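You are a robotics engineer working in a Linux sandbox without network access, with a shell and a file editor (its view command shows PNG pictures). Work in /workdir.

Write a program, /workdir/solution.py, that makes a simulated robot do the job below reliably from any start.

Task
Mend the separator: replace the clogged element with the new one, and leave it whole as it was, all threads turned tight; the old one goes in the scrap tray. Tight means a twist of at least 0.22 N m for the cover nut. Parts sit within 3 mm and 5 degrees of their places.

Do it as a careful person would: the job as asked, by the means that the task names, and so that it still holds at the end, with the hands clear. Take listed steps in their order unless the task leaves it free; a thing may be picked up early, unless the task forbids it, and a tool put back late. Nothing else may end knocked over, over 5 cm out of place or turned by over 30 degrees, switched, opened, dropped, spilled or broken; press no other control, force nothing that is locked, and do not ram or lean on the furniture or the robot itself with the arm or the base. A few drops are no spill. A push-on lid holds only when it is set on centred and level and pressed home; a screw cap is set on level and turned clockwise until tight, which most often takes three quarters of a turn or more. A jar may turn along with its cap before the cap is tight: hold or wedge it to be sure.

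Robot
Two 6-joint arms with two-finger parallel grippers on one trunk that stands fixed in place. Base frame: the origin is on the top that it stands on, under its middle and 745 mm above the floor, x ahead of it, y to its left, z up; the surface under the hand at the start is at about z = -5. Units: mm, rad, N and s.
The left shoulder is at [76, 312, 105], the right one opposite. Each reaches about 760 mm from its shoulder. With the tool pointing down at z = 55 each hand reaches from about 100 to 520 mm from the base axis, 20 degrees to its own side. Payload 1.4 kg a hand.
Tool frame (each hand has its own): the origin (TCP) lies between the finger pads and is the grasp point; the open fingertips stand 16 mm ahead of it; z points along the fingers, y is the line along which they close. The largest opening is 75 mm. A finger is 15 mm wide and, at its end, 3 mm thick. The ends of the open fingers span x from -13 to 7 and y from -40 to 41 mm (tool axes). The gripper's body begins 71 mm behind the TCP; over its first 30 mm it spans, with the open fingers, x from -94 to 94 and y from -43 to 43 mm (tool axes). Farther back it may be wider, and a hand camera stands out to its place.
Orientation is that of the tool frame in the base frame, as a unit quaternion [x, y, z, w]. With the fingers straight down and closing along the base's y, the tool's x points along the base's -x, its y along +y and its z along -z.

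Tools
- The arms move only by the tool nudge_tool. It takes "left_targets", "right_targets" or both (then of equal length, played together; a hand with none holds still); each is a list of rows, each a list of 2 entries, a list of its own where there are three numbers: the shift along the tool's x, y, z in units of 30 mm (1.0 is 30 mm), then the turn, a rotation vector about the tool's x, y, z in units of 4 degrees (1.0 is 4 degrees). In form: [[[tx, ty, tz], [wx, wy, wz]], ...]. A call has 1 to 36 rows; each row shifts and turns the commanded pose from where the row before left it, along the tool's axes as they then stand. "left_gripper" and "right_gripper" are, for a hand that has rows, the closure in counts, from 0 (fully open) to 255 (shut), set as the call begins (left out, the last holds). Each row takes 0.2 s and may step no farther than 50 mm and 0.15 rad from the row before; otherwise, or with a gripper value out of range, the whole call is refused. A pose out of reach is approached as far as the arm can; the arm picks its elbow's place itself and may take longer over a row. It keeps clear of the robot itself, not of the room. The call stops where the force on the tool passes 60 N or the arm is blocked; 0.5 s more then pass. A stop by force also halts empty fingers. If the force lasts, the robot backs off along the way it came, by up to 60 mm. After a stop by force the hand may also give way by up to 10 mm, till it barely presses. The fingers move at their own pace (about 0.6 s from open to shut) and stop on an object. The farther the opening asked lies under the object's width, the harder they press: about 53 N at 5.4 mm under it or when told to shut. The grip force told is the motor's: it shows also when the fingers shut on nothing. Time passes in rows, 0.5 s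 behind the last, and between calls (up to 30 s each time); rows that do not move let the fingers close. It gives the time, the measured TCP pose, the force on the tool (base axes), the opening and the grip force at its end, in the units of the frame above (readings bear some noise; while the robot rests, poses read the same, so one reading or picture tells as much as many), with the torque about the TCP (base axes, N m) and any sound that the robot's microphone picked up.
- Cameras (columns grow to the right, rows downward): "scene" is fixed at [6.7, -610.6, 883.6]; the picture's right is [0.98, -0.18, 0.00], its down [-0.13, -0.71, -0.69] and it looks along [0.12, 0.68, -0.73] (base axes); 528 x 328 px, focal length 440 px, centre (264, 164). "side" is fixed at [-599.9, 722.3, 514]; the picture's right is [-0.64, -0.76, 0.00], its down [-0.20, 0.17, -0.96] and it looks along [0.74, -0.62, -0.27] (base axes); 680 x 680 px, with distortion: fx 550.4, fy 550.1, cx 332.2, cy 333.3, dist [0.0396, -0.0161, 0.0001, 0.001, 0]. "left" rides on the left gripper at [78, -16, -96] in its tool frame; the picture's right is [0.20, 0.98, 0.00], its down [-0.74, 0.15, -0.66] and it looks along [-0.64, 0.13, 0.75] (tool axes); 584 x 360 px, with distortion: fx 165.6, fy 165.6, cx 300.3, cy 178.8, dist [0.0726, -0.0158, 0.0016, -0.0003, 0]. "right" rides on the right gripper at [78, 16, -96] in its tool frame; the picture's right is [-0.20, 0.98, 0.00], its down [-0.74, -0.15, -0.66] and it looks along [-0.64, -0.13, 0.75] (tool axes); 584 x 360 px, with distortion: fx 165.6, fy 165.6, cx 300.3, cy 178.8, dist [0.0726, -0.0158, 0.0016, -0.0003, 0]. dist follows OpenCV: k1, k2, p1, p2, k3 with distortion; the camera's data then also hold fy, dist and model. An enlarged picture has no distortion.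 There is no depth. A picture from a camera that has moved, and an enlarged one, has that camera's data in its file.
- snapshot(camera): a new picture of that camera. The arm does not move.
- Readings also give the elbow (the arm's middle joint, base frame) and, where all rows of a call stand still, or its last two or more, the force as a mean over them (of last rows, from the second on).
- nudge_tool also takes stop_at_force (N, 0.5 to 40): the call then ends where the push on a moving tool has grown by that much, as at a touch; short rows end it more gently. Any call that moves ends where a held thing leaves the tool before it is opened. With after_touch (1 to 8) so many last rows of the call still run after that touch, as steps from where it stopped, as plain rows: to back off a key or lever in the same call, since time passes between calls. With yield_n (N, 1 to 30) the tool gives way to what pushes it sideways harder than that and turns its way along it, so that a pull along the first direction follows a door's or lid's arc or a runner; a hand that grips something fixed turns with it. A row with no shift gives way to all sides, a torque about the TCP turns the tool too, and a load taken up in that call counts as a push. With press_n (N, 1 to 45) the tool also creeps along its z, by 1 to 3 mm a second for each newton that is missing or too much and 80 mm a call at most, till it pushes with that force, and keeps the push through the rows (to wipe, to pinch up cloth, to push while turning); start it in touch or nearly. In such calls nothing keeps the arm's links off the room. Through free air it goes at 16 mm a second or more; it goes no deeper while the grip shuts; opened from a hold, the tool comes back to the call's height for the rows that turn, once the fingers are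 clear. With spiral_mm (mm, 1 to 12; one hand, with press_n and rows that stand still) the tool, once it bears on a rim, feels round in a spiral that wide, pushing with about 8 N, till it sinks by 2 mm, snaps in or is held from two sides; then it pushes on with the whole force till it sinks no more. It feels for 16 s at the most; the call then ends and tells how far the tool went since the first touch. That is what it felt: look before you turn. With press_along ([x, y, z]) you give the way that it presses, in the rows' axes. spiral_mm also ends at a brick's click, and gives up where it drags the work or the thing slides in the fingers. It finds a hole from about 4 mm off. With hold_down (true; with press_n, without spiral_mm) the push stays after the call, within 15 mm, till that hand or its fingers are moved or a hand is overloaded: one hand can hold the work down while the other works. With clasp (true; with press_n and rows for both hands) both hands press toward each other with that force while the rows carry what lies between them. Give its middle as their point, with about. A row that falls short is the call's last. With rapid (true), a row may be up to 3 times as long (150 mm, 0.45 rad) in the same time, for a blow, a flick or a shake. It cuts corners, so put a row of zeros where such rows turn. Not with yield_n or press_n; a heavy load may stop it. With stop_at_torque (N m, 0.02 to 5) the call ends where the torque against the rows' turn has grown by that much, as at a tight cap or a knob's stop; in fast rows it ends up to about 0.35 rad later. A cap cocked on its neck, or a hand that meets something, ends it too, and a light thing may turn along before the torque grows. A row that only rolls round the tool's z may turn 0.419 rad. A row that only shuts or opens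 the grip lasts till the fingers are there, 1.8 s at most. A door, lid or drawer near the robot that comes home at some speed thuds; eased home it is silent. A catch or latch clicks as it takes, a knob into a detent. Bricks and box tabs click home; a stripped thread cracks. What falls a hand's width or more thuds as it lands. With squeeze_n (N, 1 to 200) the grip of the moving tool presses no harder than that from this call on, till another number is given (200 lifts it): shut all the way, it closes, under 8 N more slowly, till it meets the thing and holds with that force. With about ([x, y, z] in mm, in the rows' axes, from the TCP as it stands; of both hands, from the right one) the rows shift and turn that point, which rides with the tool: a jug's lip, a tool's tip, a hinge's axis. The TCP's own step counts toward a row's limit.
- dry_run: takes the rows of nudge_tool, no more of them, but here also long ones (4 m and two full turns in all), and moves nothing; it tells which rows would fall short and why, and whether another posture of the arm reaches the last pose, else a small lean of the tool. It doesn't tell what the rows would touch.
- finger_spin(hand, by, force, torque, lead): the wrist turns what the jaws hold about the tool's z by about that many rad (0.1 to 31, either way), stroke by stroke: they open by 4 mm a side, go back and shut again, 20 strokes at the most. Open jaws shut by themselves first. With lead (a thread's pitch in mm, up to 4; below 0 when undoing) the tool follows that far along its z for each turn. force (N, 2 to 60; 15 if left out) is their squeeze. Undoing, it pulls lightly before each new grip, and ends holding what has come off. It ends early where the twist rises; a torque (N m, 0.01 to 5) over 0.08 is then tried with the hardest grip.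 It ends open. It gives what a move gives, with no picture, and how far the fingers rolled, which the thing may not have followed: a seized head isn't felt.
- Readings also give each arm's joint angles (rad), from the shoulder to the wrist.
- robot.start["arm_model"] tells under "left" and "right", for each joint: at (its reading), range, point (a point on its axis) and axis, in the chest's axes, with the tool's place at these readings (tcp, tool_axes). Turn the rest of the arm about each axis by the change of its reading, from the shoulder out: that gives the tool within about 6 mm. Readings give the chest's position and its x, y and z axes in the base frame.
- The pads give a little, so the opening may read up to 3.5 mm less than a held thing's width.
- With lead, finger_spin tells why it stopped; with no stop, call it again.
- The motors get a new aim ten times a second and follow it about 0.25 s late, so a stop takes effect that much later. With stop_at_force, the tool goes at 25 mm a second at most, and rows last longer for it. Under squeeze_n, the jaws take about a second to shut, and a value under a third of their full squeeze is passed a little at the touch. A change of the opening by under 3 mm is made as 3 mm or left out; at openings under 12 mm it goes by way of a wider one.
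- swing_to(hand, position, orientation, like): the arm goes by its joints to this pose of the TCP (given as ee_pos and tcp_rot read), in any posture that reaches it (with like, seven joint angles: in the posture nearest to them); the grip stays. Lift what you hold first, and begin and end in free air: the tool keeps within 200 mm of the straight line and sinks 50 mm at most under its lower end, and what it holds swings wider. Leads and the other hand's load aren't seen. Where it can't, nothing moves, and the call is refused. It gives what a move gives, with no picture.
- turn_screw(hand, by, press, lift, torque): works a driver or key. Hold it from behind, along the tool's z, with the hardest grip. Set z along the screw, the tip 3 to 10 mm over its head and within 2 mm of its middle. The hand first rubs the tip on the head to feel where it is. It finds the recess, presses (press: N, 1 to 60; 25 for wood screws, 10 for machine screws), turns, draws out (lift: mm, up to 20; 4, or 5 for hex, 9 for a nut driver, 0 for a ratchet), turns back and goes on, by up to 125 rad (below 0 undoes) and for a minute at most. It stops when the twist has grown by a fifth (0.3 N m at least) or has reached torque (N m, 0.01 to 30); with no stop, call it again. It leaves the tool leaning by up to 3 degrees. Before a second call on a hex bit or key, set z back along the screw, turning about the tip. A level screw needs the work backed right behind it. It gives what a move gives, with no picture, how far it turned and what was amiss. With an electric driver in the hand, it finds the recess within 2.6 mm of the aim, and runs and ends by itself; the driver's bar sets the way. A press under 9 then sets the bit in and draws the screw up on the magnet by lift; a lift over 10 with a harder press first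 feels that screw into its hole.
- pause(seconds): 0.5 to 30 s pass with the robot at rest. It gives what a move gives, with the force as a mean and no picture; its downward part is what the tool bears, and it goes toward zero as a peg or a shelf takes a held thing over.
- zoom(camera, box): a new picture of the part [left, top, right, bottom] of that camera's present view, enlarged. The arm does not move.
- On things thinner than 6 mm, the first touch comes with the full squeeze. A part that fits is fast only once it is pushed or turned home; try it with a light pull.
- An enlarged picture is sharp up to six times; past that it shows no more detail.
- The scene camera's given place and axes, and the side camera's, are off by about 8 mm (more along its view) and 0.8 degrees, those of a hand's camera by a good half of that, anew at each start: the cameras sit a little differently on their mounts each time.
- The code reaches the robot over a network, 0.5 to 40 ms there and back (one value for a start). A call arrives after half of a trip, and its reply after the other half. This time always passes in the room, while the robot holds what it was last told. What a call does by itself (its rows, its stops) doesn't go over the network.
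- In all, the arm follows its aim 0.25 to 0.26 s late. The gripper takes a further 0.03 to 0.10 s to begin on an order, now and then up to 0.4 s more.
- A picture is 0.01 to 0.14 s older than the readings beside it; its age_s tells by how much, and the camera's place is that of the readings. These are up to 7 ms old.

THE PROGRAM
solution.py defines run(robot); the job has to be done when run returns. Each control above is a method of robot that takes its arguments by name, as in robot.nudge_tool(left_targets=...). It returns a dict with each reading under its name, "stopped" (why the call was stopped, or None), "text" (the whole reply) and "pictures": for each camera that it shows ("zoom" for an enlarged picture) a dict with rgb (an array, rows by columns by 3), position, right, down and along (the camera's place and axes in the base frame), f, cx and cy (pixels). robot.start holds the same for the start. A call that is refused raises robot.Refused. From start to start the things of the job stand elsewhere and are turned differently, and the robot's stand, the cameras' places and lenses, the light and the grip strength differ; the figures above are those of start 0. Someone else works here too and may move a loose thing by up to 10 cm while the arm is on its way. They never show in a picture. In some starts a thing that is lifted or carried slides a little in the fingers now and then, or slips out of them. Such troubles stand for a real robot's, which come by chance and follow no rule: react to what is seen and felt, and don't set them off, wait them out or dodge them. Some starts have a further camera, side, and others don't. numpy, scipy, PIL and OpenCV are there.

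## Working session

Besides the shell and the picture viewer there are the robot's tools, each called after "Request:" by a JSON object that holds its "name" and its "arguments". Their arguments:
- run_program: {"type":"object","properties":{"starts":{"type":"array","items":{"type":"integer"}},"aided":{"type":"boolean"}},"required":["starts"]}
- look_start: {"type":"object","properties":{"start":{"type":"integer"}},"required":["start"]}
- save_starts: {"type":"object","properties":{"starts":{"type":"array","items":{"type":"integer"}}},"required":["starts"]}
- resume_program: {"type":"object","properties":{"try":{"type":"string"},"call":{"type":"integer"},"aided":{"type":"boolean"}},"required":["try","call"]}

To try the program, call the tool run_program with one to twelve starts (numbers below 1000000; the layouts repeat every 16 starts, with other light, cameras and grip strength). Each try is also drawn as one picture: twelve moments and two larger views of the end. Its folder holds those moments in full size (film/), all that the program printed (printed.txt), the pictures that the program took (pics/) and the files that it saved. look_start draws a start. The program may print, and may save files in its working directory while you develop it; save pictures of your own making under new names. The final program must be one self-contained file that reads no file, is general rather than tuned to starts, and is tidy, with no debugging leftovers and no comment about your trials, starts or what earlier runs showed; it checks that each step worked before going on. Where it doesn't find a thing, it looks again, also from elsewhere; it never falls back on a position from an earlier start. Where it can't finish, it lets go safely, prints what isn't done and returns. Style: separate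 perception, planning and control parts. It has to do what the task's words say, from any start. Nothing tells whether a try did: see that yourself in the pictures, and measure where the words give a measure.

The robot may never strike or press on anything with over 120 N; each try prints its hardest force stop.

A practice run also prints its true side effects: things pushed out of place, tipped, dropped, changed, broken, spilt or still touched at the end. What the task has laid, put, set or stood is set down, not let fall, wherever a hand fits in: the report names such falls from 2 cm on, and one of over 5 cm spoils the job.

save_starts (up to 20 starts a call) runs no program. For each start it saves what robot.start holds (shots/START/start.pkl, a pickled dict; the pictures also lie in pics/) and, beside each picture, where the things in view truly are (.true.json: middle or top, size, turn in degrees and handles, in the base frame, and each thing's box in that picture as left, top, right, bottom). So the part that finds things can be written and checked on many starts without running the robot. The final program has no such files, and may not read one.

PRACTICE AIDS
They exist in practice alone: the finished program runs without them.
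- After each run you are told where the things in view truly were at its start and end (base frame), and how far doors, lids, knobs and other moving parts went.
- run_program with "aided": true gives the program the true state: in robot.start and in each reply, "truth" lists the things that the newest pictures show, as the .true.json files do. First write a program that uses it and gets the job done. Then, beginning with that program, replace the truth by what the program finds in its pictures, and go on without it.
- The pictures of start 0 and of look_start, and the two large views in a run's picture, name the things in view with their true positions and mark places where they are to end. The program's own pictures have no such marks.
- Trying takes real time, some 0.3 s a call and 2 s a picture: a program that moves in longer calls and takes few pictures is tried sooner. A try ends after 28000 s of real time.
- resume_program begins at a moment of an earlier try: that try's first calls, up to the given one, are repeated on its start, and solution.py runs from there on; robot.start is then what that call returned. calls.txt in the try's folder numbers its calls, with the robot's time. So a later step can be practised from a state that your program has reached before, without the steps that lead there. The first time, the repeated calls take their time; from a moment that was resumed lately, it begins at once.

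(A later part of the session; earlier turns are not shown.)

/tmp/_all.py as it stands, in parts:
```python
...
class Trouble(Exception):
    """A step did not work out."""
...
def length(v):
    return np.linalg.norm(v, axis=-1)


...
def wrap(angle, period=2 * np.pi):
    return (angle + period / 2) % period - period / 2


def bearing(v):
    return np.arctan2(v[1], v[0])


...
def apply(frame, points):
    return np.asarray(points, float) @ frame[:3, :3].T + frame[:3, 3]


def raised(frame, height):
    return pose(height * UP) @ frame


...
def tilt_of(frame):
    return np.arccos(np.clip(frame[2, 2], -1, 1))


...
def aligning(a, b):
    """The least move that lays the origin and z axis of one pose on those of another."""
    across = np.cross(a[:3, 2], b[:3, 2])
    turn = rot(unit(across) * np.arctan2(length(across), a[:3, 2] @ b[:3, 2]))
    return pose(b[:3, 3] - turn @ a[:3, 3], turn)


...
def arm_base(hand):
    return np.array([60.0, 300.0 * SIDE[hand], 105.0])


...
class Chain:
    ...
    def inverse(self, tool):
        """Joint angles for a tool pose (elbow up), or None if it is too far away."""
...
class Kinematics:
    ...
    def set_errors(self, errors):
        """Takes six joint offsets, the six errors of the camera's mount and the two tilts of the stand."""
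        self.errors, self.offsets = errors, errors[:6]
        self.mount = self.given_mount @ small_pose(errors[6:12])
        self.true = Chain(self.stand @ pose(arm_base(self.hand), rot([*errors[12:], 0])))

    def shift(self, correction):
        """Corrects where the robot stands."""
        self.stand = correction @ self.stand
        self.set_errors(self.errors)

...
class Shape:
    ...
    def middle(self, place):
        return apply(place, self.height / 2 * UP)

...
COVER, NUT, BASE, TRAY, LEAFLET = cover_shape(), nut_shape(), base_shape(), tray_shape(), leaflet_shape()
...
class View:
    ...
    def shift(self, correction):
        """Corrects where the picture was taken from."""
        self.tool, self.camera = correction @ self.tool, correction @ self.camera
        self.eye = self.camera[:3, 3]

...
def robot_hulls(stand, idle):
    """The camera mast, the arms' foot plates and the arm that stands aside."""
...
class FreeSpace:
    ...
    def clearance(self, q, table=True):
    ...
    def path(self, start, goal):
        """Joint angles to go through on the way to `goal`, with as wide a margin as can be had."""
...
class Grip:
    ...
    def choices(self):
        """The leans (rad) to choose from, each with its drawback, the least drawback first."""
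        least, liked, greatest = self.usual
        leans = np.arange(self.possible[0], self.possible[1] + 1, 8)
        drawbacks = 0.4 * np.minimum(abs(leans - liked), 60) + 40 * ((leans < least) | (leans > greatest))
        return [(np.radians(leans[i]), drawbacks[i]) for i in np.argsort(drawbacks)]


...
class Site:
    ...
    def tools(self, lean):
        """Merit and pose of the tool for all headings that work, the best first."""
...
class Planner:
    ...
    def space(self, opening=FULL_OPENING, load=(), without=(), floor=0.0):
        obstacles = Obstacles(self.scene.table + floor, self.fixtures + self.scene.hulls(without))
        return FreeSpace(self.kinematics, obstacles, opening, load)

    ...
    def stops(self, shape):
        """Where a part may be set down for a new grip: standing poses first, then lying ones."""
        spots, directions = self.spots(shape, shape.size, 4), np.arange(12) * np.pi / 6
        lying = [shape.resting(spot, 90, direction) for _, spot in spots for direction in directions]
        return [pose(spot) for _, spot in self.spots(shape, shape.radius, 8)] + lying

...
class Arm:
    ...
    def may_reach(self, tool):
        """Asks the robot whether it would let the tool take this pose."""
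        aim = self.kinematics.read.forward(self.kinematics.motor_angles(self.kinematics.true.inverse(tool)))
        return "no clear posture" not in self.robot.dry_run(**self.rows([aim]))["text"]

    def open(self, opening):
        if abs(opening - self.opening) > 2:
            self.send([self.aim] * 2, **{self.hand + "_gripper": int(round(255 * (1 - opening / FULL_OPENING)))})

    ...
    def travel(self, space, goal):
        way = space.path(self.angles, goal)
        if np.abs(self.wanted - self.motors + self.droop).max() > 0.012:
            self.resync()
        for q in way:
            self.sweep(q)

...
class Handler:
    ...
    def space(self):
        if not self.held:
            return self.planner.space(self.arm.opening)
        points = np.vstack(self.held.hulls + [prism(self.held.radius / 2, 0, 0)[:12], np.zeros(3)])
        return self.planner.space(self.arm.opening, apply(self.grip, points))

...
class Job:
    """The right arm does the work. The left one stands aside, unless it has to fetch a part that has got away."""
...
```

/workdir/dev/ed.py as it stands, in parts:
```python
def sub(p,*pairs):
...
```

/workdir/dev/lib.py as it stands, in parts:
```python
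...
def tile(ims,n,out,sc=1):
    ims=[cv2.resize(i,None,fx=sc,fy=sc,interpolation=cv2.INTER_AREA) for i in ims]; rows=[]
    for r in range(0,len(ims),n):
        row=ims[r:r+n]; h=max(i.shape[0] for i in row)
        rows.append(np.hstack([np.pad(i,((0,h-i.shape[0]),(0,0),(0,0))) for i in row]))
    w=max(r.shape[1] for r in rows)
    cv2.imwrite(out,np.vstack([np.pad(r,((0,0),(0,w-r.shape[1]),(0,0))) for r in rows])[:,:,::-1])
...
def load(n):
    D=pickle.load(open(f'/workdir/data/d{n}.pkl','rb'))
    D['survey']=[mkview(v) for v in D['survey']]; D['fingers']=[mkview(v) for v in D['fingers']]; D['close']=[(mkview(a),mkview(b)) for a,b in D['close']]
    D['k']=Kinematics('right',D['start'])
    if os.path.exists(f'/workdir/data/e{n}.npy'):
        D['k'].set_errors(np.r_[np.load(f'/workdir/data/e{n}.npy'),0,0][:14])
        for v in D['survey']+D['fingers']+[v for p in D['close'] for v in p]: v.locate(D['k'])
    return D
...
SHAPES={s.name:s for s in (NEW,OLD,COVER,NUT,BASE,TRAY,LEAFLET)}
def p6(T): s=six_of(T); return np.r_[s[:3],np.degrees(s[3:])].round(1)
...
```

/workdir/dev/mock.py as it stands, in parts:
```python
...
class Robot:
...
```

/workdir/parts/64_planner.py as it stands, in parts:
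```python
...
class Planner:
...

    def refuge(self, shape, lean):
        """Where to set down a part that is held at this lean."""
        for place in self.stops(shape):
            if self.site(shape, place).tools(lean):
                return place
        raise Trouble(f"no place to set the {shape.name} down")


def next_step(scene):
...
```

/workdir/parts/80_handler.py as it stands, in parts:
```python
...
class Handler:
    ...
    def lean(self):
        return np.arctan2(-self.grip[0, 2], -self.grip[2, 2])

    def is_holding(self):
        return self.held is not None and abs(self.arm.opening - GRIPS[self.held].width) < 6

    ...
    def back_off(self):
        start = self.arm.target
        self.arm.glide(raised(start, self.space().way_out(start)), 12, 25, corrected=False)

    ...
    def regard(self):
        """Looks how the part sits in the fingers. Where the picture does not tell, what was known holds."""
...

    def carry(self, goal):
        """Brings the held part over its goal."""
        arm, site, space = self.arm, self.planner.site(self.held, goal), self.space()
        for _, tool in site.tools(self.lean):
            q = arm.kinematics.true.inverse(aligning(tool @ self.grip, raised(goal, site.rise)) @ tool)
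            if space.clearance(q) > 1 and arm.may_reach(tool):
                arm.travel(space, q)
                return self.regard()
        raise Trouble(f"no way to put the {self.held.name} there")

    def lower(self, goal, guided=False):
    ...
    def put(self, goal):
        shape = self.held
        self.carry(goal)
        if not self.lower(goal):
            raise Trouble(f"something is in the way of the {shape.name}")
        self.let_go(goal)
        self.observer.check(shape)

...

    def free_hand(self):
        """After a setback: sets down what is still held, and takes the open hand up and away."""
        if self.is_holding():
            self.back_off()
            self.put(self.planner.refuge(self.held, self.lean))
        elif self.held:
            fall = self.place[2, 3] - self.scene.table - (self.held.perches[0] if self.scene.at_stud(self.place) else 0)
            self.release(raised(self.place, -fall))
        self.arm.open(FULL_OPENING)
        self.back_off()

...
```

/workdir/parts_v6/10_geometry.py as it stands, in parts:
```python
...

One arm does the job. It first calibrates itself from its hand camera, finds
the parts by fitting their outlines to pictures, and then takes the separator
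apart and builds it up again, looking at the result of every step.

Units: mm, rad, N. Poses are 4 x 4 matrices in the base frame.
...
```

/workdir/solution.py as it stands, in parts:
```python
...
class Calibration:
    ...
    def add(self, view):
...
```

```bash
cd /workdir && cat dev/dbg.py; ls runs/036_start406 | head -80; cat runs/036_start406/printed.txt | tail -20
```

```text
import pickle,time,os,traceback
np.set_printoptions(precision=2,suppress=True,linewidth=170)
def pe(e): return np.r_[np.degrees(e[:6]),e[6:9],np.degrees(e[9:])]
def p6(T): s=six_of(T); return np.r_[s[:3],np.degrees(s[3:])].round(1)
Job.arm=property(lambda j:j.worker.arm); Job.idle=property(lambda j:j.helper.arm); Job.handler=property(lambda j:j.worker); Job.planner=property(lambda j:j.worker.planner); Job.observer=property(lambda j:j.worker.observer)
LOG=[];VIEWS=[];NOTE=open('note.txt','w');CALLS=[0]
def note(*a): print(*a,file=NOTE,flush=True)
_command,_look=Arm.command,Arm.look
def command(self,control,aim,**o):
    CALLS[0]+=1; T=self.target; import sys; f=sys._getframe(1); names=[]
    while f and len(names)<7: names.append(f.f_code.co_name); f=f.f_back
    try: _command(self,control,aim,**o)
    except Trouble as e: note('STOP',CALLS[0],self.reply['clock'],str(e)[:90],names); raise
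    finally: LOG.append(dict(hand=self.hand,aim=aim,target=T,who=names,call=CALLS[0],payload=self.payload,trend=self.trend.copy(),droop=self.droop.copy(),tool=self.tool,r={k:v for k,v in self.reply.items() if k!='pictures'}))
def look(self,points=None):
    CALLS[0]+=1; v=_look(self,points); v.truth=TRUTH[0]; watch(); v.hand=self.hand; v.log=len(LOG)-1; v.index=len(VIEWS)
    VIEWS.append(dict({k:x for k,x in v.__dict__.items() if k not in('edge_maps','covered','rgb','smooth')},png=cv2.imencode('.jpg',v.rgb,[cv2.IMWRITE_JPEG_QUALITY,93,cv2.IMWRITE_JPEG_SAMPLING_FACTOR,cv2.IMWRITE_JPEG_SAMPLING_FACTOR_444])[1])); return v
Arm.command,Arm.look=command,look
def dump(cell,**more):
    V=VIEWS; import resource; note("rss",resource.getrusage(0).ru_maxrss//1024,"cpu",time.process_time())
    pickle.dump(dict(fits=FITS,log=LOG,views=V,errors={a.hand:a.kinematics.errors for a in (cell.arm,cell.idle)},mounts={a.hand:a.kinematics.given_mount for a in (cell.arm,cell.idle)},places={s.name:p for s,p in cell.scene.places.items()},**more),open('d.pkl','wb'))
SHAPES={s.name:s for s in (NEW,OLD,COVER,NUT,BASE,TRAY,LEAFLET)}
def save_state(cell,name):
    pickle.dump(dict(call=CALLS[0],held=cell.handler.held and cell.handler.held.name,grip=cell.handler.grip,part=cell.part.name,stand=cell.idle.kinematics.stand,joined=cell.helper_has_joined,active=cell.active.arm.hand,thread=cell.scene.thread,table=cell.planner.known_table,arms=[(a.kinematics.errors,a.kinematics.given_mount,{k:v for k,v in a.__dict__.items() if k in('aim','wanted','led','droop','trend','payload')},dict(a.lens,rgb=np.zeros(a.lens['rgb'].shape[:2]+(0,)))) for a in (cell.arm,cell.idle)],places={s.name:p for s,p in cell.scene.places.items()}),open(name+'.state','wb')); note('STATE',name,'call',CALLS[0],max(a.reply['clock'] for a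 in (cell.arm,cell.idle)))
def load_state(robot,path,cls):
    S=pickle.load(open(path,'rb')); robot.start['pictures']={h:s[3] for h,s in zip(('right','left'),S['arms'])}; cell=cls(robot); CALLS[0]=S['call']
    for a,s in zip((cell.arm,cell.idle),S['arms']):
        a.kinematics.given_mount=s[1]; a.kinematics.set_errors(s[0]); a.__dict__.update(s[2])
    cell.scene.places={SHAPES[k]:p for k,p in S['places'].items()}; cell.handler.held=SHAPES.get(S.get("held")); cell.handler.grip=S.get("grip"); cell.part=SHAPES[S.get("part","filter cover")]; cell.scene.thread=S.get("thread","loose"); cell.planner.known_table=S.get("table",cell.planner.known_table); cell.helper.planner.known_table=cell.planner.known_table; cell.idle.kinematics.shift(S.get('stand',np.eye(4))); cell.helper_has_joined=S.get('joined',False); cell.active=cell.helper if S.get('active')=='left' else cell.worker; return cell
_fit=fit; FITS=[]
def fit(shape,guess,views,doubt,others=()):
    s=_fit(shape,guess,views,doubt,others); FITS.append(dict(shape=shape.name if shape in SHAPES.values() else shape.__dict__,guess=guess,views=[v.index for v in views],cams=[v.camera for v in views],covered=[np.packbits(v.covered) for v in views[:3]],doubt=doubt,others=[(o.name,p) for o,p in others],place=s.place,score=s.score))
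    r=CELL[0].active.arm.reply; B=CELL[0].scene.places.get(BASE,np.eye(4))
    note(len(FITS)-1,shape.name[:7],''.join(v.hand[0] for v in views[:3]),(s.place-B)[:3,3].round(1),np.degrees(s.place[:2,2]).round(1),'d',(s.place-guess)[:3,3].round(1),'s%.2f'%s.score,r.get('right_gripper_width'),r.get('clock')); return s
CELL=[]; _init=Job.__init__
TRUTH=[None]; LAST={}
def watch():
    for t in [t for t in TRUTH[0] or [] if t['name'] in SHAPES and 'centre' in t]:
        p=np.array(t['centre'])
        if t['name'] not in LAST or length(p-LAST[t['name']])>8 and not (CELL[0].active.held and CELL[0].active.held.name==t['name']): note('TRUE',t['name'],LAST.get(t['name']),p,'tilt',t.get('tilt'),CELL[0].arm.reply['clock'])
        LAST[t['name']]=p
def init(self,robot):
    zoom=robot.zoom
    def z(**o):
        r=zoom(**o); T=r.get('truth'); TRUTH[0]=T.get('things') if isinstance(T,dict) else T; return r
    robot.zoom=z; _init(self,robot); CELL[:]=[self]
Job.__init__=init
_perform,_recover,_tinit=Job.perform,Job.recover,Trouble.__init__
def perform(self,action,part): note('STEP',action,part.name); save_state(self,'c%d'%CALLS[0]); _perform(self,action,part)
def recover(self): note('RECOVER'); save_state(self,'c%d'%CALLS[0]); _recover(self)
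def tinit(self,*a): note('TROUBLE',str(a[0])[:150],'call',CALLS[0],[f.name for f in traceback.extract_stack()[-8:-1]]); _tinit(self,*a)
Job.perform,Job.recover,Trouble.__init__=perform,recover,tinit
_run=run
def run(robot):
    try: _run(robot)
    finally: dump(CELL[0])
def resumed(path,first=lambda job:None):
    def run(robot):
        job=load_state(robot,'/workdir/runs/'+path+'.state',Job)
        try: first(job); job.work(); job.active.abandon(); print(job.undone())
        finally: dump(job)
    return run

_may=Arm.may_reach
def may_reach(self,tool): CALLS[0]+=1; return _may(self,tool)
Arm.may_reach=may_reach
c175.state
c233.state
c300.state
c377.state
c411.state
c465.state
c536.state
c549.state
c550.state
c551.state
c56.state
calls.txt
d.pkl
film
film.png
note.txt
pics
printed.txt
solution.py
Setback: SABOTAGE at [130. 157. 284.]
Setback: the filter cover does not go home
Setback: no way to put the filter cover there
Setback: no way to put the filter cover there
Setback: no way to put the filter cover there
Setback: no way to put the filter cover there
Not done: the filter cover is not in its place; the cover nut is not in its place; the nut is not tight
```

```bash
cd /workdir && cat dev/mock.py; cat dev/mock2.py; cat dev/lib.py; cat dev/e14.py
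```

```text
"""planning check with a perfect robot: mock.py MODE SEED [layouts]; MODE nominal|moved|cover|new|old|nut90|nut50|nut180"""
import lib,traceback
from lib import *
class Robot:
    class Refused(Exception): pass
    def __init__(s,n):
        s.start=pickle.load(open(f'/workdir/shots/{n}/start.pkl','rb')); s.r={k:v for k,v in s.start.items() if k!='pictures'}; s.r['stopped']=None; s.T={h:read_pose(s.start,h) for h in SIDE}; s.t=0; s.calls=0; s.dry=0
    def rep(s):
        s.calls+=1
        for h,T in s.T.items(): s.r[h+'_ee_pos']=T[:3,3].copy(); s.r[h+'_tcp_rot']=Rotation.from_matrix(T[:3,:3]).as_quat()
        return dict(s.r)
    def nudge_tool(s,**o):
        s.r['stopped']=None
        for h in SIDE:
            for t,w in o.get(h+'_targets',[]): s.T[h]=s.T[h]@small_pose(np.r_[np.array(t)*30,np.radians(w)*4]); s.t+=.2
            if h+'_gripper' in o:
                g=o[h+'_gripper']; s.r[h+'_gripper_width']=75*(1-g/255) if g<255 else min((length(apply(p,GRIPS[k].height*UP)-s.job.arm.tool[:3,3]),GRIPS[k].width) for k,p in s.job.scene.places.items() if k in GRIPS)[1]
        s.t+=.5; s.r['right_ft_torque']=[0,0,.7]
        if 'stop_at_torque' in o and s.job.scene.height(NUT)<155.5: s.r['stopped']='torque'
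        return s.rep()
    def swing_to(s,hand,position,orientation,like=None): s.T[hand]=pose(position,Rotation.from_quat(orientation).as_matrix()); return s.rep()
    def dry_run(s,**o): s.dry+=1; return {'text':''}
def layout(n):
    T={t['name']:t for f in glob.glob(f'/workdir/shots/{n}/pics/*.true.json') for t in json.load(open(f))['things']}
    P={SHAPES[k]:true_pose(t) for k,t in T.items() if k in SHAPES}; P[BASE]=raised(P[COVER],-43); P[OLD]=P[COVER].copy(); P[NUT]=raised(P[BASE],156); return P
def make(n,seed=0):
    R=Robot(n); c=R.job=Job(R); rng=np.random.default_rng(seed*100+n)
    c.raise_arms(); c.arm.sweep(np.array(SURVEY[-1]))
    if seed: c.arm.kinematics.set_errors(np.r_[np.radians(rng.normal(size=6)*[0,.7,.7,2,2,2]),np.zeros(8)])
    sh=pose(np.r_[rng.normal(size=2)*6*(seed>0),0]); c.scene.places={k:sh@p for k,p in layout(n).items()}
    c.observer.sight=lambda shape,guess,doubt,by_stud:guess.copy(); c.observer.locate=lambda shape:True; c.arm.look=lambda p=None:1
    def lower(goal,guided=False): c.arm.line(c.handler.tool_for(goal)); return True
    c.handler.lower=lower
    return R,c,rng
def displace(c,rng,shape,tilt,dist):
    S=c.scene; ob=c.planner.space(without=[shape]).obstacles
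    while True:
        p=shape.resting(np.r_[S.places[shape][:2,3],S.table]+rng.uniform(*dist)*around(rng.uniform(0,7)),tilt,rng.uniform(0,7))
        if ob.distance(apply(p,np.vstack(shape.hulls))).min()>6 and p[0,3]>-60: S.places[shape]=p; return p
MODES=dict(nominal=None,moved=(NEW,0,(50,100)),cover=(COVER,90,(40,150)),new=(NEW,90,(40,150)),old=(OLD,90,(100,200)),nut90=(NUT,90,(0,150)),nut50=(NUT,50,(0,150)),nut180=(NUT,180,(0,150)))
def trial(a):
    mode,n,seed=a; R,c,rng=make(n,seed); t=time.process_time(); out=[f'{n}/{seed}']; S=c.scene; H=c.handler; M=MODES[mode]
    lift=H.lift; let=H.let_go
    def desc(shape):
        T=c.arm.tool; sp=c.planner.space(GRIPS[shape].opening,without=S.stack()+[shape]); q=c.arm.angles
        return '%d/%d c%d j%.2f'%(np.degrees(np.arctan2(-T[2,0],-T[2,2])),np.degrees(wrap(heading_of(T)-bearing(T[:3,3]-arm_base('right')))),max(-99,min(99,sp.clearance(q,False))),sp.joint_room(q))
    H.lift=lambda shape,rise:(out.append('| '+shape.name[:3]+' '+desc(shape)),lift(shape,rise))
    H.let_go=lambda g:(out.append('> '+desc(H.held)),let(g))
    try:
        if M:
            for part in (NUT,COVER): S.places[part]=c.planner.parking(part)
            for part in (OLD,NEW,COVER,NUT):
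                if part is M[0]: break
                S.places[part]=S.home(part)
            p=displace(c,rng,*M); out.append('%s ax%d v%d/%d'%(p[:2,3].round(),np.degrees(wrap(bearing(p[:3,2])-bearing(p[:3,3]-arm_base('right')))),len(c.observer.look_round(M[0].middle(p),140+M[0].size,4)),len(c.observer.look_round(M[0].middle(p),20+M[0].size,3))))
        for _ in range(4 if M else 9):
            step=next_step(S)
            if step is None or M and S.is_home(M[0]): break
            c.perform(*step)
        else: out.append('LOOP')
    except Trouble as e: out.append('TROUBLE '+str(e)+' '+'/'.join(f.name for f in traceback.extract_tb(e.__traceback__)[2:]))
    return ' '.join(out)+' t%d cpu%.0f'%(R.t,time.process_time()-t)
if __name__=='__main__':
    from multiprocessing import Pool
    for r in Pool(2).imap(trial,[(sys.argv[1],n,int(s)) for s in sys.argv[2].split(',') for n in (map(int,sys.argv[3:]) if sys.argv[3:] else range(16))]): print(r)
"""recovery planning anywhere on the table, both arms: mock2.py MODE SEEDS [layouts]"""
from mock import *
def trial(a):
    mode,n,seed=a; R,c,rng=make(n,seed); t=time.process_time(); out=[f'{n}/{seed}']; S=c.scene; M=MODES[mode]
    nudge=R.nudge_tool
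    def nt(**o):
        r=nudge(**o)
        for h in SIDE:
            if o.get(h+'_gripper')==255: r[h+'_gripper_width']=R.r[h+'_gripper_width']=GRIPS[M[0]].width
        return r
    R.nudge_tool=nt
    for H in (c.worker,c.helper):
        H.observer.sight=lambda shape,guess,doubt,by_stud:guess.copy(); H.observer.locate=lambda shape:True; H.arm.look=lambda p=None:1; H.observer.join_in=lambda:None
        H.lower=lambda goal,guided=False,H=H:(H.arm.line(H.tool_for(goal)),True)[1]
        H.let_go=lambda g,H=H,f=H.let_go:(out.append('%s%d>%s%s'%(H.arm.hand[0],np.degrees(H.lean),g[:2,3].round(),'L'*int(is_lying(g)))),f(g))
    try:
        for part in (NUT,COVER): S.places[part]=c.planner.parking(part)
        for part in (OLD,NEW,COVER,NUT):
            if part is M[0]: break
            S.places[part]=S.home(part)
        S.places[M[0]]=blend(S.places[M[0]],pose(S.on_stud(0)),rng.uniform())
        p=displace(c,rng,M[0],M[1],(60,320)); m=M[0].middle(p); out.append('%s ax%d'%(m[:2].round(),np.degrees(bearing(p[:3,2]))))
        for _ in range(4):
            if S.is_home(M[0]): break
            c.perform(*next_step(S))
        else: out.append('LOOP')
    except Trouble as e: out.append('TROUBLE '+str(e)[:22]+' '+'/'.join(f.name for f in traceback.extract_tb(e.__traceback__)[3:]))
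    return ' '.join(out)+' cpu%.0f'%(time.process_time()-t)
if __name__=='__main__':
    from multiprocessing import Pool
    for r in Pool(2).imap(trial,[(sys.argv[1],n,int(s)) for s in sys.argv[2].split(',') for n in (map(int,sys.argv[3:]) if sys.argv[3:] else range(16))]): print(r,flush=True)
import os; os.environ["OMP_NUM_THREADS"]=os.environ["OPENBLAS_NUM_THREADS"]="1"
import glob,pickle,sys,time,json,os
_src=''.join(open(f).read() for f in sorted(glob.glob('/workdir/parts/*.py')))
open('/tmp/_all.py','w').write(_src)
exec(compile(_src,'/tmp/_all.py','exec'))
np.set_printoptions(precision=2,suppress=True,linewidth=170)
Job.arm=property(lambda j:j.worker.arm); Job.idle=property(lambda j:j.helper.arm); Job.handler=property(lambda j:j.worker); Job.planner=property(lambda j:j.worker.planner); Job.observer=property(lambda j:j.worker.observer)
def tile(ims,n,out,sc=1):
    ims=[cv2.resize(i,None,fx=sc,fy=sc,interpolation=cv2.INTER_AREA) for i in ims]; rows=[]
    for r in range(0,len(ims),n):
        row=ims[r:r+n]; h=max(i.shape[0] for i in row)
        rows.append(np.hstack([np.pad(i,((0,h-i.shape[0]),(0,0),(0,0))) for i in row]))
    w=max(r.shape[1] for r in rows)
    cv2.imwrite(out,np.vstack([np.pad(r,((0,0),(0,w-r.shape[1]),(0,0))) for r in rows])[:,:,::-1])
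def pe(e): return np.r_[np.degrees(e[:6]),e[6:9],np.degrees(e[9:])]
def mkview(d):
    v=View.__new__(View); v.__dict__.update(d); v.edge_maps={}; v.light=np.percentile(v.rgb[::8,::8,1],75)+4.0; v.smooth=cv2.GaussianBlur(256*v.rgb.astype(np.uint16),(0,0),.8); v.shade=.5*float(v.rgb.mean())+5; return v
def load(n):
    D=pickle.load(open(f'/workdir/data/d{n}.pkl','rb'))
    D['survey']=[mkview(v) for v in D['survey']]; D['fingers']=[mkview(v) for v in D['fingers']]; D['close']=[(mkview(a),mkview(b)) for a,b in D['close']]
    D['k']=Kinematics('right',D['start'])
    if os.path.exists(f'/workdir/data/e{n}.npy'):
        D['k'].set_errors(np.r_[np.load(f'/workdir/data/e{n}.npy'),0,0][:14])
        for v in D['survey']+D['fingers']+[v for p in D['close'] for v in p]: v.locate(D['k'])
    return D
SETS=[0,2,9,12,13,14,15]

def draw(v,items,im=None,sc=1,**kw):
    im=cv2.resize(v.rgb,None,fx=sc,fy=sc,interpolation=cv2.INTER_CUBIC) if im is None else im
    for sh,P in items:
        _,px,n,seen=trace(sh,P[None],v,**kw)
        for p in px[seen]: cv2.circle(im,tuple(np.int32(((p+.5)*sc-.5)*16)),14,(0,255,255),-1,cv2.LINE_AA,4)
    return im
def true_pose(t): return pose([*t['centre'][:2],t['foot_top_z'][0]],rot(np.radians(t['yaw'])*UP))
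SHAPES={s.name:s for s in (NEW,OLD,COVER,NUT,BASE,TRAY,LEAFLET)}
def p6(T): s=six_of(T); return np.r_[s[:3],np.degrees(s[3:])].round(1)
def rundir(r=None):
    return sorted(glob.glob(f'/workdir/runs/{r or ""}*'),key=os.path.getmtime)[-1]
def loadrun(r=None):
    D=pickle.load(open(rundir(r)+'/d.pkl','rb')); V=[]
    for d in D['views']:
        d['rgb']=cv2.imdecode(d.pop('png'),1); v=mkview(d); v.covered=v.hand_mask(); V.append(v)
    D['views']=V; D['P']={SHAPES[k]:p for k,p in D['places'].items()}; return D
def upright(v,im=None):
    im=v.rgb if im is None else im; u=v.project(v.eye+v.camera[:3,:3]@v.rays([v.size/2])[0]*100+UP)[0]-v.size/2
    return np.ascontiguousarray(np.rot90(im,int(np.round(np.arctan2(u[0],-u[1])/(np.pi/2)))%4))
def showlog(D,t0,t1):
    B=D['P'][BASE]
    for l in D['log']:
        r=l['r']
        if l['hand']=='right' and t0<=r['clock']<=t1:
            T=l['target']; w=[n for n in l['who'] if n not in('send','follow')]
            print(r['clock'],'/'.join(w[:2]),(T-B)[:3,3].round(1),'miss',(l['tool']-T)[:3,3].round(1),'dr',np.degrees(l['droop']).round(1),r['right_ft_torque'][2],r['right_gripper_width'],(r['stopped'] or '')[:60])
def shape_of(f): return SHAPES[f['shape']] if isinstance(f['shape'],str) else Shape(**f['shape'])
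def fitviews(D,i):
    f=D['fits'][i]; out=[]
    for n,(j,cam) in enumerate(zip(f['views'],f['cams'])):
        v=D['views'][j]; v.shift(cam@inv(v.camera)); out.append(v)
        if n<3: v.covered=np.unpackbits(f['covered'][n])[:v.covered.size].reshape(v.covered.shape)>0
    return out
def showfits(D,ids,sc=1,n=4,out='/workdir/v/a.png',guess=False):
    ims=[]
    for i in ids:
        f=D['fits'][i]
        for v in fitviews(D,i)[:3]:
            im=upright(v,draw(v,[(shape_of(f),f['guess' if guess else 'place'])],sc=sc,others=[(SHAPES[a],p) for a,p in f['others']])); cv2.putText(im,str(i),(3,15),0,.5,(255,255,0)); ims.append(im)
    tile(ims,n,out)
def truth_of(v,name):
    t=[t for t in (v.truth or []) if t['name']==name]
    return t[0] if t else None
def showerr(D,name,i0=0,i1=999):
    B=D['P'][BASE][:3,3]; T0=next(truth_of(v,'filter cover') for v in D['views'] if truth_of(v,'filter cover')); TB=np.r_[T0['centre'][:2],T0['foot_top_z'][0]-43]
    for i,f in enumerate(D['fits']):
        if f['shape']==name and i0<=i<=i1 and len(f['views'])==1:
            v=D['views'][f['views'][0]]; t=truth_of(v,name); R=rot(-heading_of(v.tool)*UP); m=apply(f['place'],SHAPES[name].height/2*UP)-B
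            print(i,D['log'][v.log]['r']['clock'],'est',(R@m).round(1),'tilt',np.degrees(R@f['place'][:3,2])[:2].round(1),'true',t and (R@(t['centre']-TB)).round(1),t and t['tilt'],'s%.2f'%f['score'],'lean%d'%np.degrees(np.arccos(-v.tool[2,2])))
def raw(r):
    D=pickle.load(open(rundir(r)+'/d.pkl','rb')); D['P']={SHAPES[k]:p for k,p in D['places'].items()}; return D
def track(D,name,t0=0,t1=1e9,eps=1.5):
    last=None; rows=[(l['r']['clock'],l['call'],l['r'].get('truth'),l['who']) for l in D['log']]+[(D['log'][v['log']]['r']['clock']+.01,'view',v['truth'],[]) for v in D['views']]
    for c,k,T,who in sorted(rows,key=lambda r:r[0]):
        T=T.get('things') if isinstance(T,dict) else T
        for t in T or []:
            if t['name']==name and t0<=c<=t1 and 'centre' in t:
                x=np.r_[t['centre'],t['tilt']]
                if last is None or length(x-last)>eps: print(c,k,x,'/'.join(who[2:5])); last=x
def showcalls(D,c0,c1):
    B=D['P'][BASE]
    for l in D['log']:
        r=l['r']
        if l['hand']=='right' and c0<=l['call']<=c1:
            T=l['target']; w=[n for n in l['who'] if n not in('send','follow')]
            print(l['call'],r['clock'],'/'.join(w[:2]),(T-B)[:3,3].round(1),'miss',(l['tool']-T)[:3,3].round(1),'F',np.round(r['right_wrist_force']),r['right_gripper_width'],(r['stopped'] or '')[:30])
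# sabotage: lets the cover go at a random row of a carry
RNG=[]; LEFT=[2]; ROWS=[None]; WHAT=[COVER]
_carry,_follow=Handler.carry,Arm.follow
def carry(self,goal):
    if not RNG: RNG.append(np.random.default_rng(int(abs(sum(self.arm.robot.start['right_ee_pos']))*10)))
    ROWS[0]=int(RNG[0].integers(5,22)) if self.held in WHAT and LEFT[0] and self.arm.hand=='right' and not is_lying(self.place) else None
    try: return _carry(self,goal)
    finally: ROWS[0]=None
def follow(self,tools,**o):
    if ROWS[0] is None: return _follow(self,tools,**o)
    if ROWS[0]>=len(tools): ROWS[0]-=len(tools); return _follow(self,tools,**o)
    k=ROWS[0]; ROWS[0]=None; LEFT[0]-=1
    if k: _follow(self,tools[:k])
    _follow(self,tools[k:k+2],right_gripper=int(255*(1-(self.opening+5)/75))); self.shut(20); raise Stopped('SABOTAGE at %s'%self.tool[:3,3].round())
Handler.carry,Arm.follow=carry,follow
_next=next_step
def next_step(scene):
    s=_next(scene); return None if s and s[1] is NUT and scene.is_home(NEW) and s[0]!='park' else s
```

```bash
cd /workdir/dev && cat > st.py <<'EOF'
from lib import *
import mock
def load_job(path):
    n=int(path.split('start')[1].split('/')[0]); R=mock.Robot(n%16); c=R.job=Job(R); S=pickle.load(open('/workdir/runs/'+path+'.state','rb'))
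    for a,s in zip((c.arm,c.idle),S['arms']): a.kinematics.given_mount=s[1]; a.kinematics.set_errors(s[0]); a.__dict__.update(s[2])
    c.scene.places={SHAPES[k]:p for k,p in S['places'].items()}; c.planner.known_table=c.helper.planner.known_table=S['table']
    c.idle.kinematics.shift(S.get('stand',np.eye(4))); c.handler.held=SHAPES.get(S.get('held')); c.handler.grip=S.get('grip'); c.S=S
    return c
def describe(p,shape):
    m=shape.middle(p); d=m-arm_base('right'); return '%s r%d tilt%d ax%d'%(m.round(),length(d[:2]),np.degrees(tilt_of(p)),np.degrees(wrap(bearing(p[:3,2])-bearing(d))))
EOF
cat > /tmp/a.py <<'EOF'
import sys; sys.path.insert(0,'/workdir/dev')
from st import *
c=load_job('036_start406/c549'); H=c.handler
c.arm.reply=dict(c.arm.reply); c.arm.reply['right_gripper_width']=35
print(H.held.name,np.degrees(H.lean),p6(H.grip))
for place in c.planner.stops(COVER)[:12]:
    site=c.planner.site(COVER,place); T=site.tools(H.lean); sp=H.space()
    print(place[:3,3].round(),len(T),[round(float(sp.clearance(c.arm.kinematics.true.inverse(aligning(t@H.grip,raised(place,site.rise))@t))),1) for _,t in T][:10])
EOF
python /tmp/a.py; grep -n -E "TROUBLE|STEP|RECOVER|TRUE" ../runs/036_start406/note.txt | tail -20; sed -n 530,556p ../runs/036_start406/calls.txt | cut -c1-200
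```

```text
filter cover -57.81517448560837 [ -99.3   -5.    69.3 -139.7   35.2  -75.7]
[170. 215.  -3.] 0 []
[200. 185.  -3.] 1 [-inf]
[ 455. -130.   -3.] 3 [11.7, 12.5, 12.1]
[ 230. -340.   -3.] 2 [-inf, 9.7]
49:STEP park filter cover
56:TRUE filter cover [169. 216. 106.] [170. 216.  52.] tilt 0 465.6
58:STEP bring home clogged element
65:TRUE clogged element [ 217. -192.  105.] [ 221. -188.   41.] tilt 0 513.5
68:STEP bring home new element
83:TRUE new element [142.  41. 158.] [142.  41.  80.] tilt 0 574.1
86:STEP bring home filter cover
91:TROUBLE SABOTAGE at [130. 157. 284.] call 411 ['move', 'mount', 'carry', 'carry', 'travel', 'sweep', 'follow']
92:RECOVER
94:TRUE filter cover [169. 216. 102.] [218. 128.  38.] tilt 90 605.9
145:STEP bring home filter cover
166:TROUBLE the filter cover does not go home call 536 ['run', 'run', 'work', 'perform', 'perform', 'move', 'mount']
167:RECOVER
169:TROUBLE no way to put the filter cover there call 549 ['work', 'recover', 'recover', 'free_hand', 'put', 'carry', 'carry']
170:RECOVER
172:TROUBLE no way to put the filter cover there call 550 ['work', 'recover', 'recover', 'free_hand', 'put', 'carry', 'carry']
173:RECOVER
175:TROUBLE no way to put the filter cover there call 551 ['work', 'recover', 'recover', 'free_hand', 'put', 'carry', 'carry']
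176:RECOVER
178:TROUBLE no way to put the filter cover there call 552 ['work', 'recover', 'recover', 'free_hand', 'put', 'carry', 'carry']
530 814.7 s nudge_tool
531 815.5 s nudge_tool
532 815.5 s zoom
533 816.9 s nudge_tool
534 817.6 s nudge_tool
535 818.3 s nudge_tool
536 818.3 s zoom
537 819.8 s nudge_tool
538 820.5 s nudge_tool
539 821.2 s nudge_tool
540 822.0 s nudge_tool
541 822.7 s nudge_tool
542 823.4 s nudge_tool
543 824.1 s nudge_tool
544 824.8 s nudge_tool
545 825.5 s nudge_tool
546 826.3 s nudge_tool
547 827.0 s nudge_tool
548 827.7 s nudge_tool
549 828.4 s nudge_tool
550 831.1 s nudge_tool
551 833.9 s nudge_tool
552 836.5 s nudge_tool
553 839.4 s nudge_tool
554 840.1 s nudge_tool
555 840.8 s nudge_tool
556 841.5 s nudge_tool
```

```bash
cd /workdir && cat dev/ed.py && cat > /tmp/e.py <<'EOF'
import sys; sys.path.insert(0,'/workdir/dev')
from ed import *
sub('/workdir/parts/80_handler.py','''    def carry(self, goal):
        """Brings the held part over its goal."""
        arm, site, space = self.arm, self.planner.site(self.held, goal), self.space()
        for _, tool in site.tools(self.lean):
            q = arm.kinematics.true.inverse(aligning(tool @ self.grip, raised(goal, site.rise)) @ tool)
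            if space.clearance(q) > 1 and arm.may_reach(tool):
                arm.travel(space, q)
                return self.regard()
        raise Trouble(f"no way to put the {self.held.name} there")
''','''    def posture_over(self, goal):
        """Joint angles that have the held part over a goal; None if the arm cannot put it there."""
        arm, site, space = self.arm, self.planner.site(self.held, goal), self.space()
        for _, tool in site.tools(self.lean):
            q = arm.kinematics.true.inverse(aligning(tool @ self.grip, raised(goal, site.rise)) @ tool)
            if space.clearance(q) > 1 and arm.may_reach(tool):
                return q
        return None

    def carry(self, goal):
        """Brings the held part over its goal."""
        q = self.posture_over(goal)
        if q is None:
            raise Trouble(f"no way to put the {self.held.name} there")
        self.arm.travel(self.space(), q)
        self.regard()
''','''    def free_hand(self):
        """After a setback: sets down what is still held, and takes the open hand up and away."""
        if self.is_holding():
            self.back_off()
            self.put(self.planner.refuge(self.held, self.lean))
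''','''    def put_aside(self):
        """Sets the held part down on the best free spot that the arm can get it to."""
        for place in self.planner.stops(self.held):
            if self.posture_over(place) is not None:
                return self.put(place)
        raise Trouble(f"no place to set the {self.held.name} down")

    def free_hand(self):
        """After a setback: sets down what is still held, and takes the open hand up and away."""
        if self.is_holding():
            self.back_off()
            self.put_aside()
''')
sub('/workdir/parts/64_planner.py','''
    def refuge(self, shape, lean):
        """Where to set down a part that is held at this lean."""
        for place in self.stops(shape):
            if self.site(shape, place).tools(lean):
                return place
        raise Trouble(f"no place to set the {shape.name} down")
''','')
EOF
python /tmp/e.py; grep -n "refuge\|carry(" parts/*.py; for s in 400 13 401; do echo == $s; cat runs/036_start$s/printed.txt; grep -E "TROUBLE|STEP|RECOVER|TRUE|STATE" runs/036_start$s/note.txt | cut -c1-170 | tail -22 | head -16; done
```

```text
def sub(p,*pairs):
    p='/workdir/'+p; s=open(p).read()
    for a,b in zip(pairs[::2],pairs[1::2]):
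        if isinstance(a,tuple): i=s.index(a[0]); j=s.index(a[1],i+1) if a[1] else len(s); s=s[:i]+b+s[j:]
        else:
            assert a in s,a
            s=s.replace(a,b)
    open(p,'w').write(s)
parts/64_planner.py:86:    def refuge(self, shape, lean):
parts/80_handler.py:88:    def carry(self, goal):
parts/80_handler.py:119:        self.carry(goal)
parts/80_handler.py:170:        self.carry(goal)
parts/80_handler.py:189:            self.put(self.planner.refuge(self.held, self.lean))
== 400
Setback: SABOTAGE at [273.  54. 207.]
Setback: no way to move the filter cover
Setback: no way to move the filter cover
Setback: no way to move the filter cover
Setback: no way to move the filter cover
Setback: no way to move the filter cover
Setback: no way to move the filter cover
Not done: the filter cover is not in its place; the cover nut is not in its place; the nut is not tight
STATE c737 call 737 1780.5
TROUBLE no way to move the filter cover call 748 ['run', 'run', 'work', 'perform', 'perform', 'move', 'fetch']
RECOVER
STATE c748 call 748 1812.3
STEP bring home filter cover
STATE c783 call 783 1936.9
TROUBLE no way to move the filter cover call 795 ['run', 'run', 'work', 'perform', 'perform', 'move', 'fetch']
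RECOVER
STATE c795 call 795 1965.9
STEP bring home filter cover
STATE c832 call 832 2089.6
TROUBLE no way to move the filter cover call 845 ['run', 'run', 'work', 'perform', 'perform', 'move', 'fetch']
RECOVER
STATE c845 call 845 2117.2
STEP bring home filter cover
STATE c879 call 879 2229.9
== 13
Setback: SABOTAGE at [192. 184. 178.]
Setback: no way to move the filter cover
Setback: no way to move the filter cover
Setback: no way to move the filter cover
Setback: no way to move the filter cover
Setback: no way to move the filter cover
Setback: no way to move the filter cover
Not done: the filter cover is not in its place; the cover nut is not in its place; the nut is not tight
STATE c511 call 511 992.9
TROUBLE no way to move the filter cover call 521 ['run', 'run', 'work', 'perform', 'perform', 'move', 'fetch']
RECOVER
STATE c521 call 521 1020.8
STEP bring home filter cover
STATE c558 call 558 1152.4
TROUBLE no way to move the filter cover call 568 ['run', 'run', 'work', 'perform', 'perform', 'move', 'fetch']
RECOVER
STATE c568 call 568 1181.4
STEP bring home filter cover
STATE c601 call 601 1300.7
TROUBLE no way to move the filter cover call 610 ['run', 'run', 'work', 'perform', 'perform', 'move', 'fetch']
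RECOVER
STATE c610 call 610 1326.1
STEP bring home filter cover
STATE c650 call 650 1452.3
== 401
Setback: SABOTAGE at [211. 235. 281.]
Setback: the filter cover is not to be found
Setback: the filter cover is not where it should be
Setback: the filter cover is not to be found
Setback: the filter cover is not to be found
Setback: the filter cover is not to be found
Not done: the clogged element is not in its place; the new element is not in its place; the filter cover is not in its place; the cover nut is not in its place; the nut is not tight
TROUBLE the filter cover is not where it should be call 769 ['work', 'perform', 'perform', 'move', 'take', 'check', 'sight']
RECOVER
STATE c769 call 769 2242.7
TROUBLE no free way for the arm call 828 ['recover', 'find', 'locate', 'leads', 'tour', 'travel', 'path']
TROUBLE no free way for the arm call 872 ['recover', 'find', 'locate', 'leads', 'tour', 'travel', 'path']
TROUBLE no free way for the arm call 956 ['recover', 'find', 'locate', 'leads', 'tour', 'travel', 'path']
TROUBLE no free way for the arm call 1001 ['recover', 'find', 'locate', 'leads', 'tour', 'travel', 'path']
TROUBLE the filter cover is not to be found call 1028 ['<module>', 'run', 'run', 'work', 'recover', 'recover', 'find']
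RECOVER
STATE c1028 call 1028 3139.8
TROUBLE no free way for the arm call 1082 ['recover', 'find', 'locate', 'leads', 'tour', 'travel', 'path']
TROUBLE no free way for the arm call 1119 ['recover', 'find', 'locate', 'leads', 'tour', 'travel', 'path']
TROUBLE no free way for the arm call 1202 ['recover', 'find', 'locate', 'leads', 'tour', 'travel', 'path']
TROUBLE no free way for the arm call 1243 ['recover', 'find', 'locate', 'leads', 'tour', 'travel', 'path']
TROUBLE the filter cover is not to be found call 1271 ['<module>', 'run', 'run', 'work', 'recover', 'recover', 'find']
RECOVERTraceback (most recent call last):
  File "/tmp/e.py", line 3, in <module>
    sub('/workdir/parts/80_handler.py','''    def carry(self, goal):
    ~~~^^^^^^^^^^^^^^^^^^^^^^^^^^^^^^^^^^^^^^^^^^^^^^^^^^^^^^^^^^^^^
            """Brings the held part over its goal."""
            ^^^^^^^^^^^^^^^^^^^^^^^^^^^^^^^^^^^^^^^^^
    ...<39 lines>...
                self.put_aside()
                ^^^^^^^^^^^^^^^^
    ''')
    ^^^^
  File "/workdir/dev/ed.py", line 2, in sub
    p='/workdir/'+p; s=open(p).read()
                       ~~~~^^^
FileNotFoundError: [Errno 2] No such file or directory: '/workdir//workdir/parts/80_handler.py'
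```

```bash
cd /workdir && sed -i "s#'/workdir/parts#'parts#" /tmp/e.py && python /tmp/e.py; grep -n "refuge\|carry(" parts/*.py
cat > /tmp/a.py <<'EOF'
import sys; sys.path.insert(0,'/workdir/dev')
from st import *
import matplotlib; matplotlib.use('Agg')
EOF
python /tmp/a.py 2>&1 | tail -1
cat > dev/top.py <<'EOF'
from st import *
def top(c,sc=0.6):
    im=np.full((int(900*sc),int(1400*sc),3),255,np.uint8)
    px=lambda P:np.int32(np.c_[700-P[:,1],750-P[:,0]]*sc)
    for h in robot_hulls(c.arm.kinematics.stand,c.idle.kinematics)[:6]: cv2.polylines(im,[cv2.convexHull(px(h))],True,(150,150,150))
    for s,p in c.scene.places.items():
        for h in s.hulls: cv2.polylines(im,[cv2.convexHull(px(apply(p,h)))],True,(255,0,0) if s is COVER else (0,0,0))
        cv2.putText(im,s.name[:7],tuple(px(p[None,:3,3])[0]),0,.4,(0,0,255))
    return im
if __name__=='__main__':
    ims=[]
    for p in sys.argv[1:]:
        c=load_job(p); ims.append(top(c)); print(p,describe(c.scene.places[COVER],COVER))
        for H in (c.worker,c.helper):
            s=H.planner.site(COVER,c.scene.places[COVER]); print(H.arm.hand,[(round(np.degrees(l)),len(s.tools(l))) for l,_ in sorted(s.grip.choices()) if s.tools(l)])
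    tile(ims,2,'/workdir/v/a.png')
EOF
cd dev && python top.py 036_start400/c783 036_start13/c558
```

```text
parts/80_handler.py:97:    def carry(self, goal):
parts/80_handler.py:126:        self.carry(goal)
parts/80_handler.py:177:        self.carry(goal)
ModuleNotFoundError: No module named 'matplotlib'
036_start400/c783 [193. 258.  35.] r573 tilt90 ax-41
right []
left []
036_start13/c558 [267. 128.  42.] r475 tilt90 ax-95
right []
left []
```

View /workdir/v/a.png

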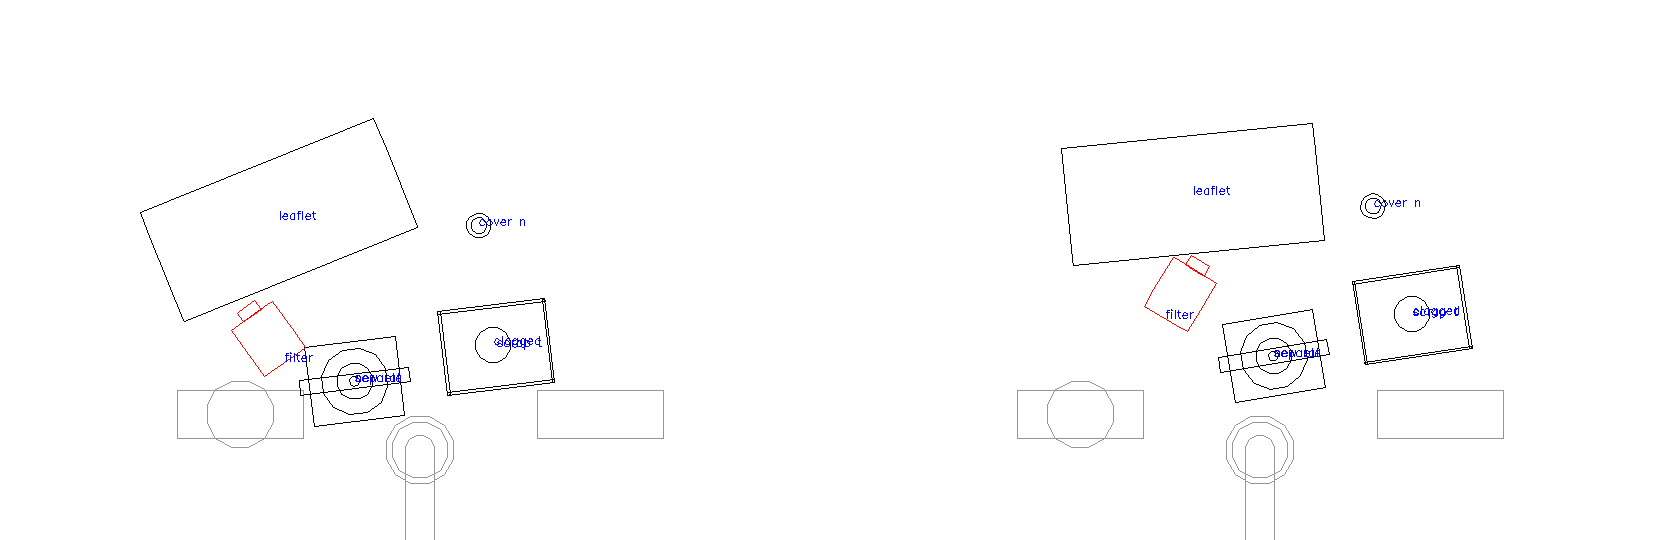

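```bash
cd /workdir && cat > /tmp/e.py <<'EOF'
import sys; sys.path.insert(0,'/workdir/dev')
from ed import *
sub('parts/10_geometry.py','''One arm does the job. It first calibrates itself from its hand camera, finds
the parts by fitting their outlines to pictures, and then takes the separator
apart and builds it up again, looking at the result of every step.
''','''The right arm does the job. It first calibrates itself from its hand camera,
finds the parts by fitting their outlines to pictures, and then takes the
separator apart and builds it up again, looking at the result of every step.
The left arm only fetches a part that has got out of the right one's reach.
''')
EOF
python /tmp/e.py; sh mk.sh; awk 'length>120' solution.py; python -m pyflakes solution.py 2>&1 | head -3
python - <<'EOF'
import ast,re,collections
src=open('/workdir/solution.py').read(); t=ast.parse(src)
names=set()
for n in ast.walk(t):
    if isinstance(n,(ast.FunctionDef,ast.ClassDef)): names.add(n.name)
    if isinstance(n,ast.Name) and isinstance(n.ctx,ast.Store): names.add(n.id)
    if isinstance(n,ast.Attribute) and isinstance(n.ctx,ast.Store): names.add(n.attr)
loads=collections.Counter()
for n in ast.walk(t):
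    if isinstance(n,ast.Name) and isinstance(n.ctx,ast.Load): loads[n.id]+=1
    if isinstance(n,ast.Attribute) and isinstance(n.ctx,ast.Load): loads[n.attr]+=1
print([n for n in names if not loads[n]])
for f in ast.walk(t):
    if isinstance(f,ast.FunctionDef):
        st={n.id for n in ast.walk(f) if isinstance(n,ast.Name) and isinstance(n.ctx,ast.Store)}|{a.arg for a in f.args.args}
        ld={n.id for n in ast.walk(f) if isinstance(n,ast.Name) and isinstance(n.ctx,ast.Load)}
        if st-ld-{'_','self'}: print(f.name,st-ld)
EOF
cd dev && timeout 550 python mock.py nominal 1 | cut -c1-60,230-400
```

```text
python3.13: No module named pyflakes
['run', '_', '__init__']
0/1 | cov 40/60 c52 j0.25 > 40/13 c40 j0.69 | fil 56/7 c38 j0 c68 j0.82 t555 cpu6
1/1 | cov 40/66 c94 j0.20 > 39/36 c45 j0.78 | fil 48/1 c55 j1 c70 j0.85 t547 cpu6
2/1 | cov 40/51 c87 j0.17 > 40/-2 c28 j0.44 | fil 56/-26 c33> 31/3 c43 j0.40 t552 cpu7
3/1 | cov 40/57 c50 j0.23 > 39/54 c36 j0.87 | fil 56/4 c61 j0 c70 j0.76 t538 cpu6
4/1 | cov 40/60 c94 j0.23 > 39/21 c43 j0.69 | fil 56/-3 c35 /0 c75 j0.80 t553 cpu6
5/1 | cov 40/63 c48 j0.20 > 40/65 c37 j0.75 | fil 56/4 c44 j0 c78 j0.79 t537 cpu6
6/1 | cov 32/60 c57 j0.20 > 31/50 c37 j0.97 | fil 56/-1 c35 39/-3 c70 j0.78 t552 cpu6
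7/1 | cov 40/63 c69 j0.23 > 40/14 c37 j0.60 | fil 56/-4 c54 0 c76 j0.86 t558 cpu6
8/1 | cov 40/60 c72 j0.19 > 39/73 c41 j0.58 | fil 48/-1 c55 /4 c78 j0.66 t544 cpu6
9/1 | cov 40/63 c81 j0.18 > 40/84 c35 j0.34 | fil 56/1 c35 j c74 j0.75 t539 cpu6
10/1 | cov 40/57 c50 j0.23 > 39/15 c31 j0.72 | fil 56/1 c36  c45 j0.77 t538 cpu5
11/1 | cov 40/51 c84 j0.18 > 40/-12 c20 j0.54 | fil 56/-31 cj0.68 > 31/1 c39 j0.41 t553 cpu7
12/1 | cov 40/63 c97 j0.21 > 39/43 c36 j0.79 | fil 48/2 c69 ud move/mount t280 cpu5
13/1 | cov 40/57 c91 j0.21 > 40/73 c35 j0.53 | fil 56/-4 c35 39/-3 c89 j0.65 t540 cpu6
14/1 | cov 40/42 c36 j0.39 > 39/4 c29 j0.68 | fil 56/-1 c54 9/-3 c48 j0.74 t613 cpu5
15/1 | cov 40/66 c84 j0.17 > 39/53 c35 j0.92 | fil 48/1 c46 /0 c74 j0.72 t532 cpu7
```

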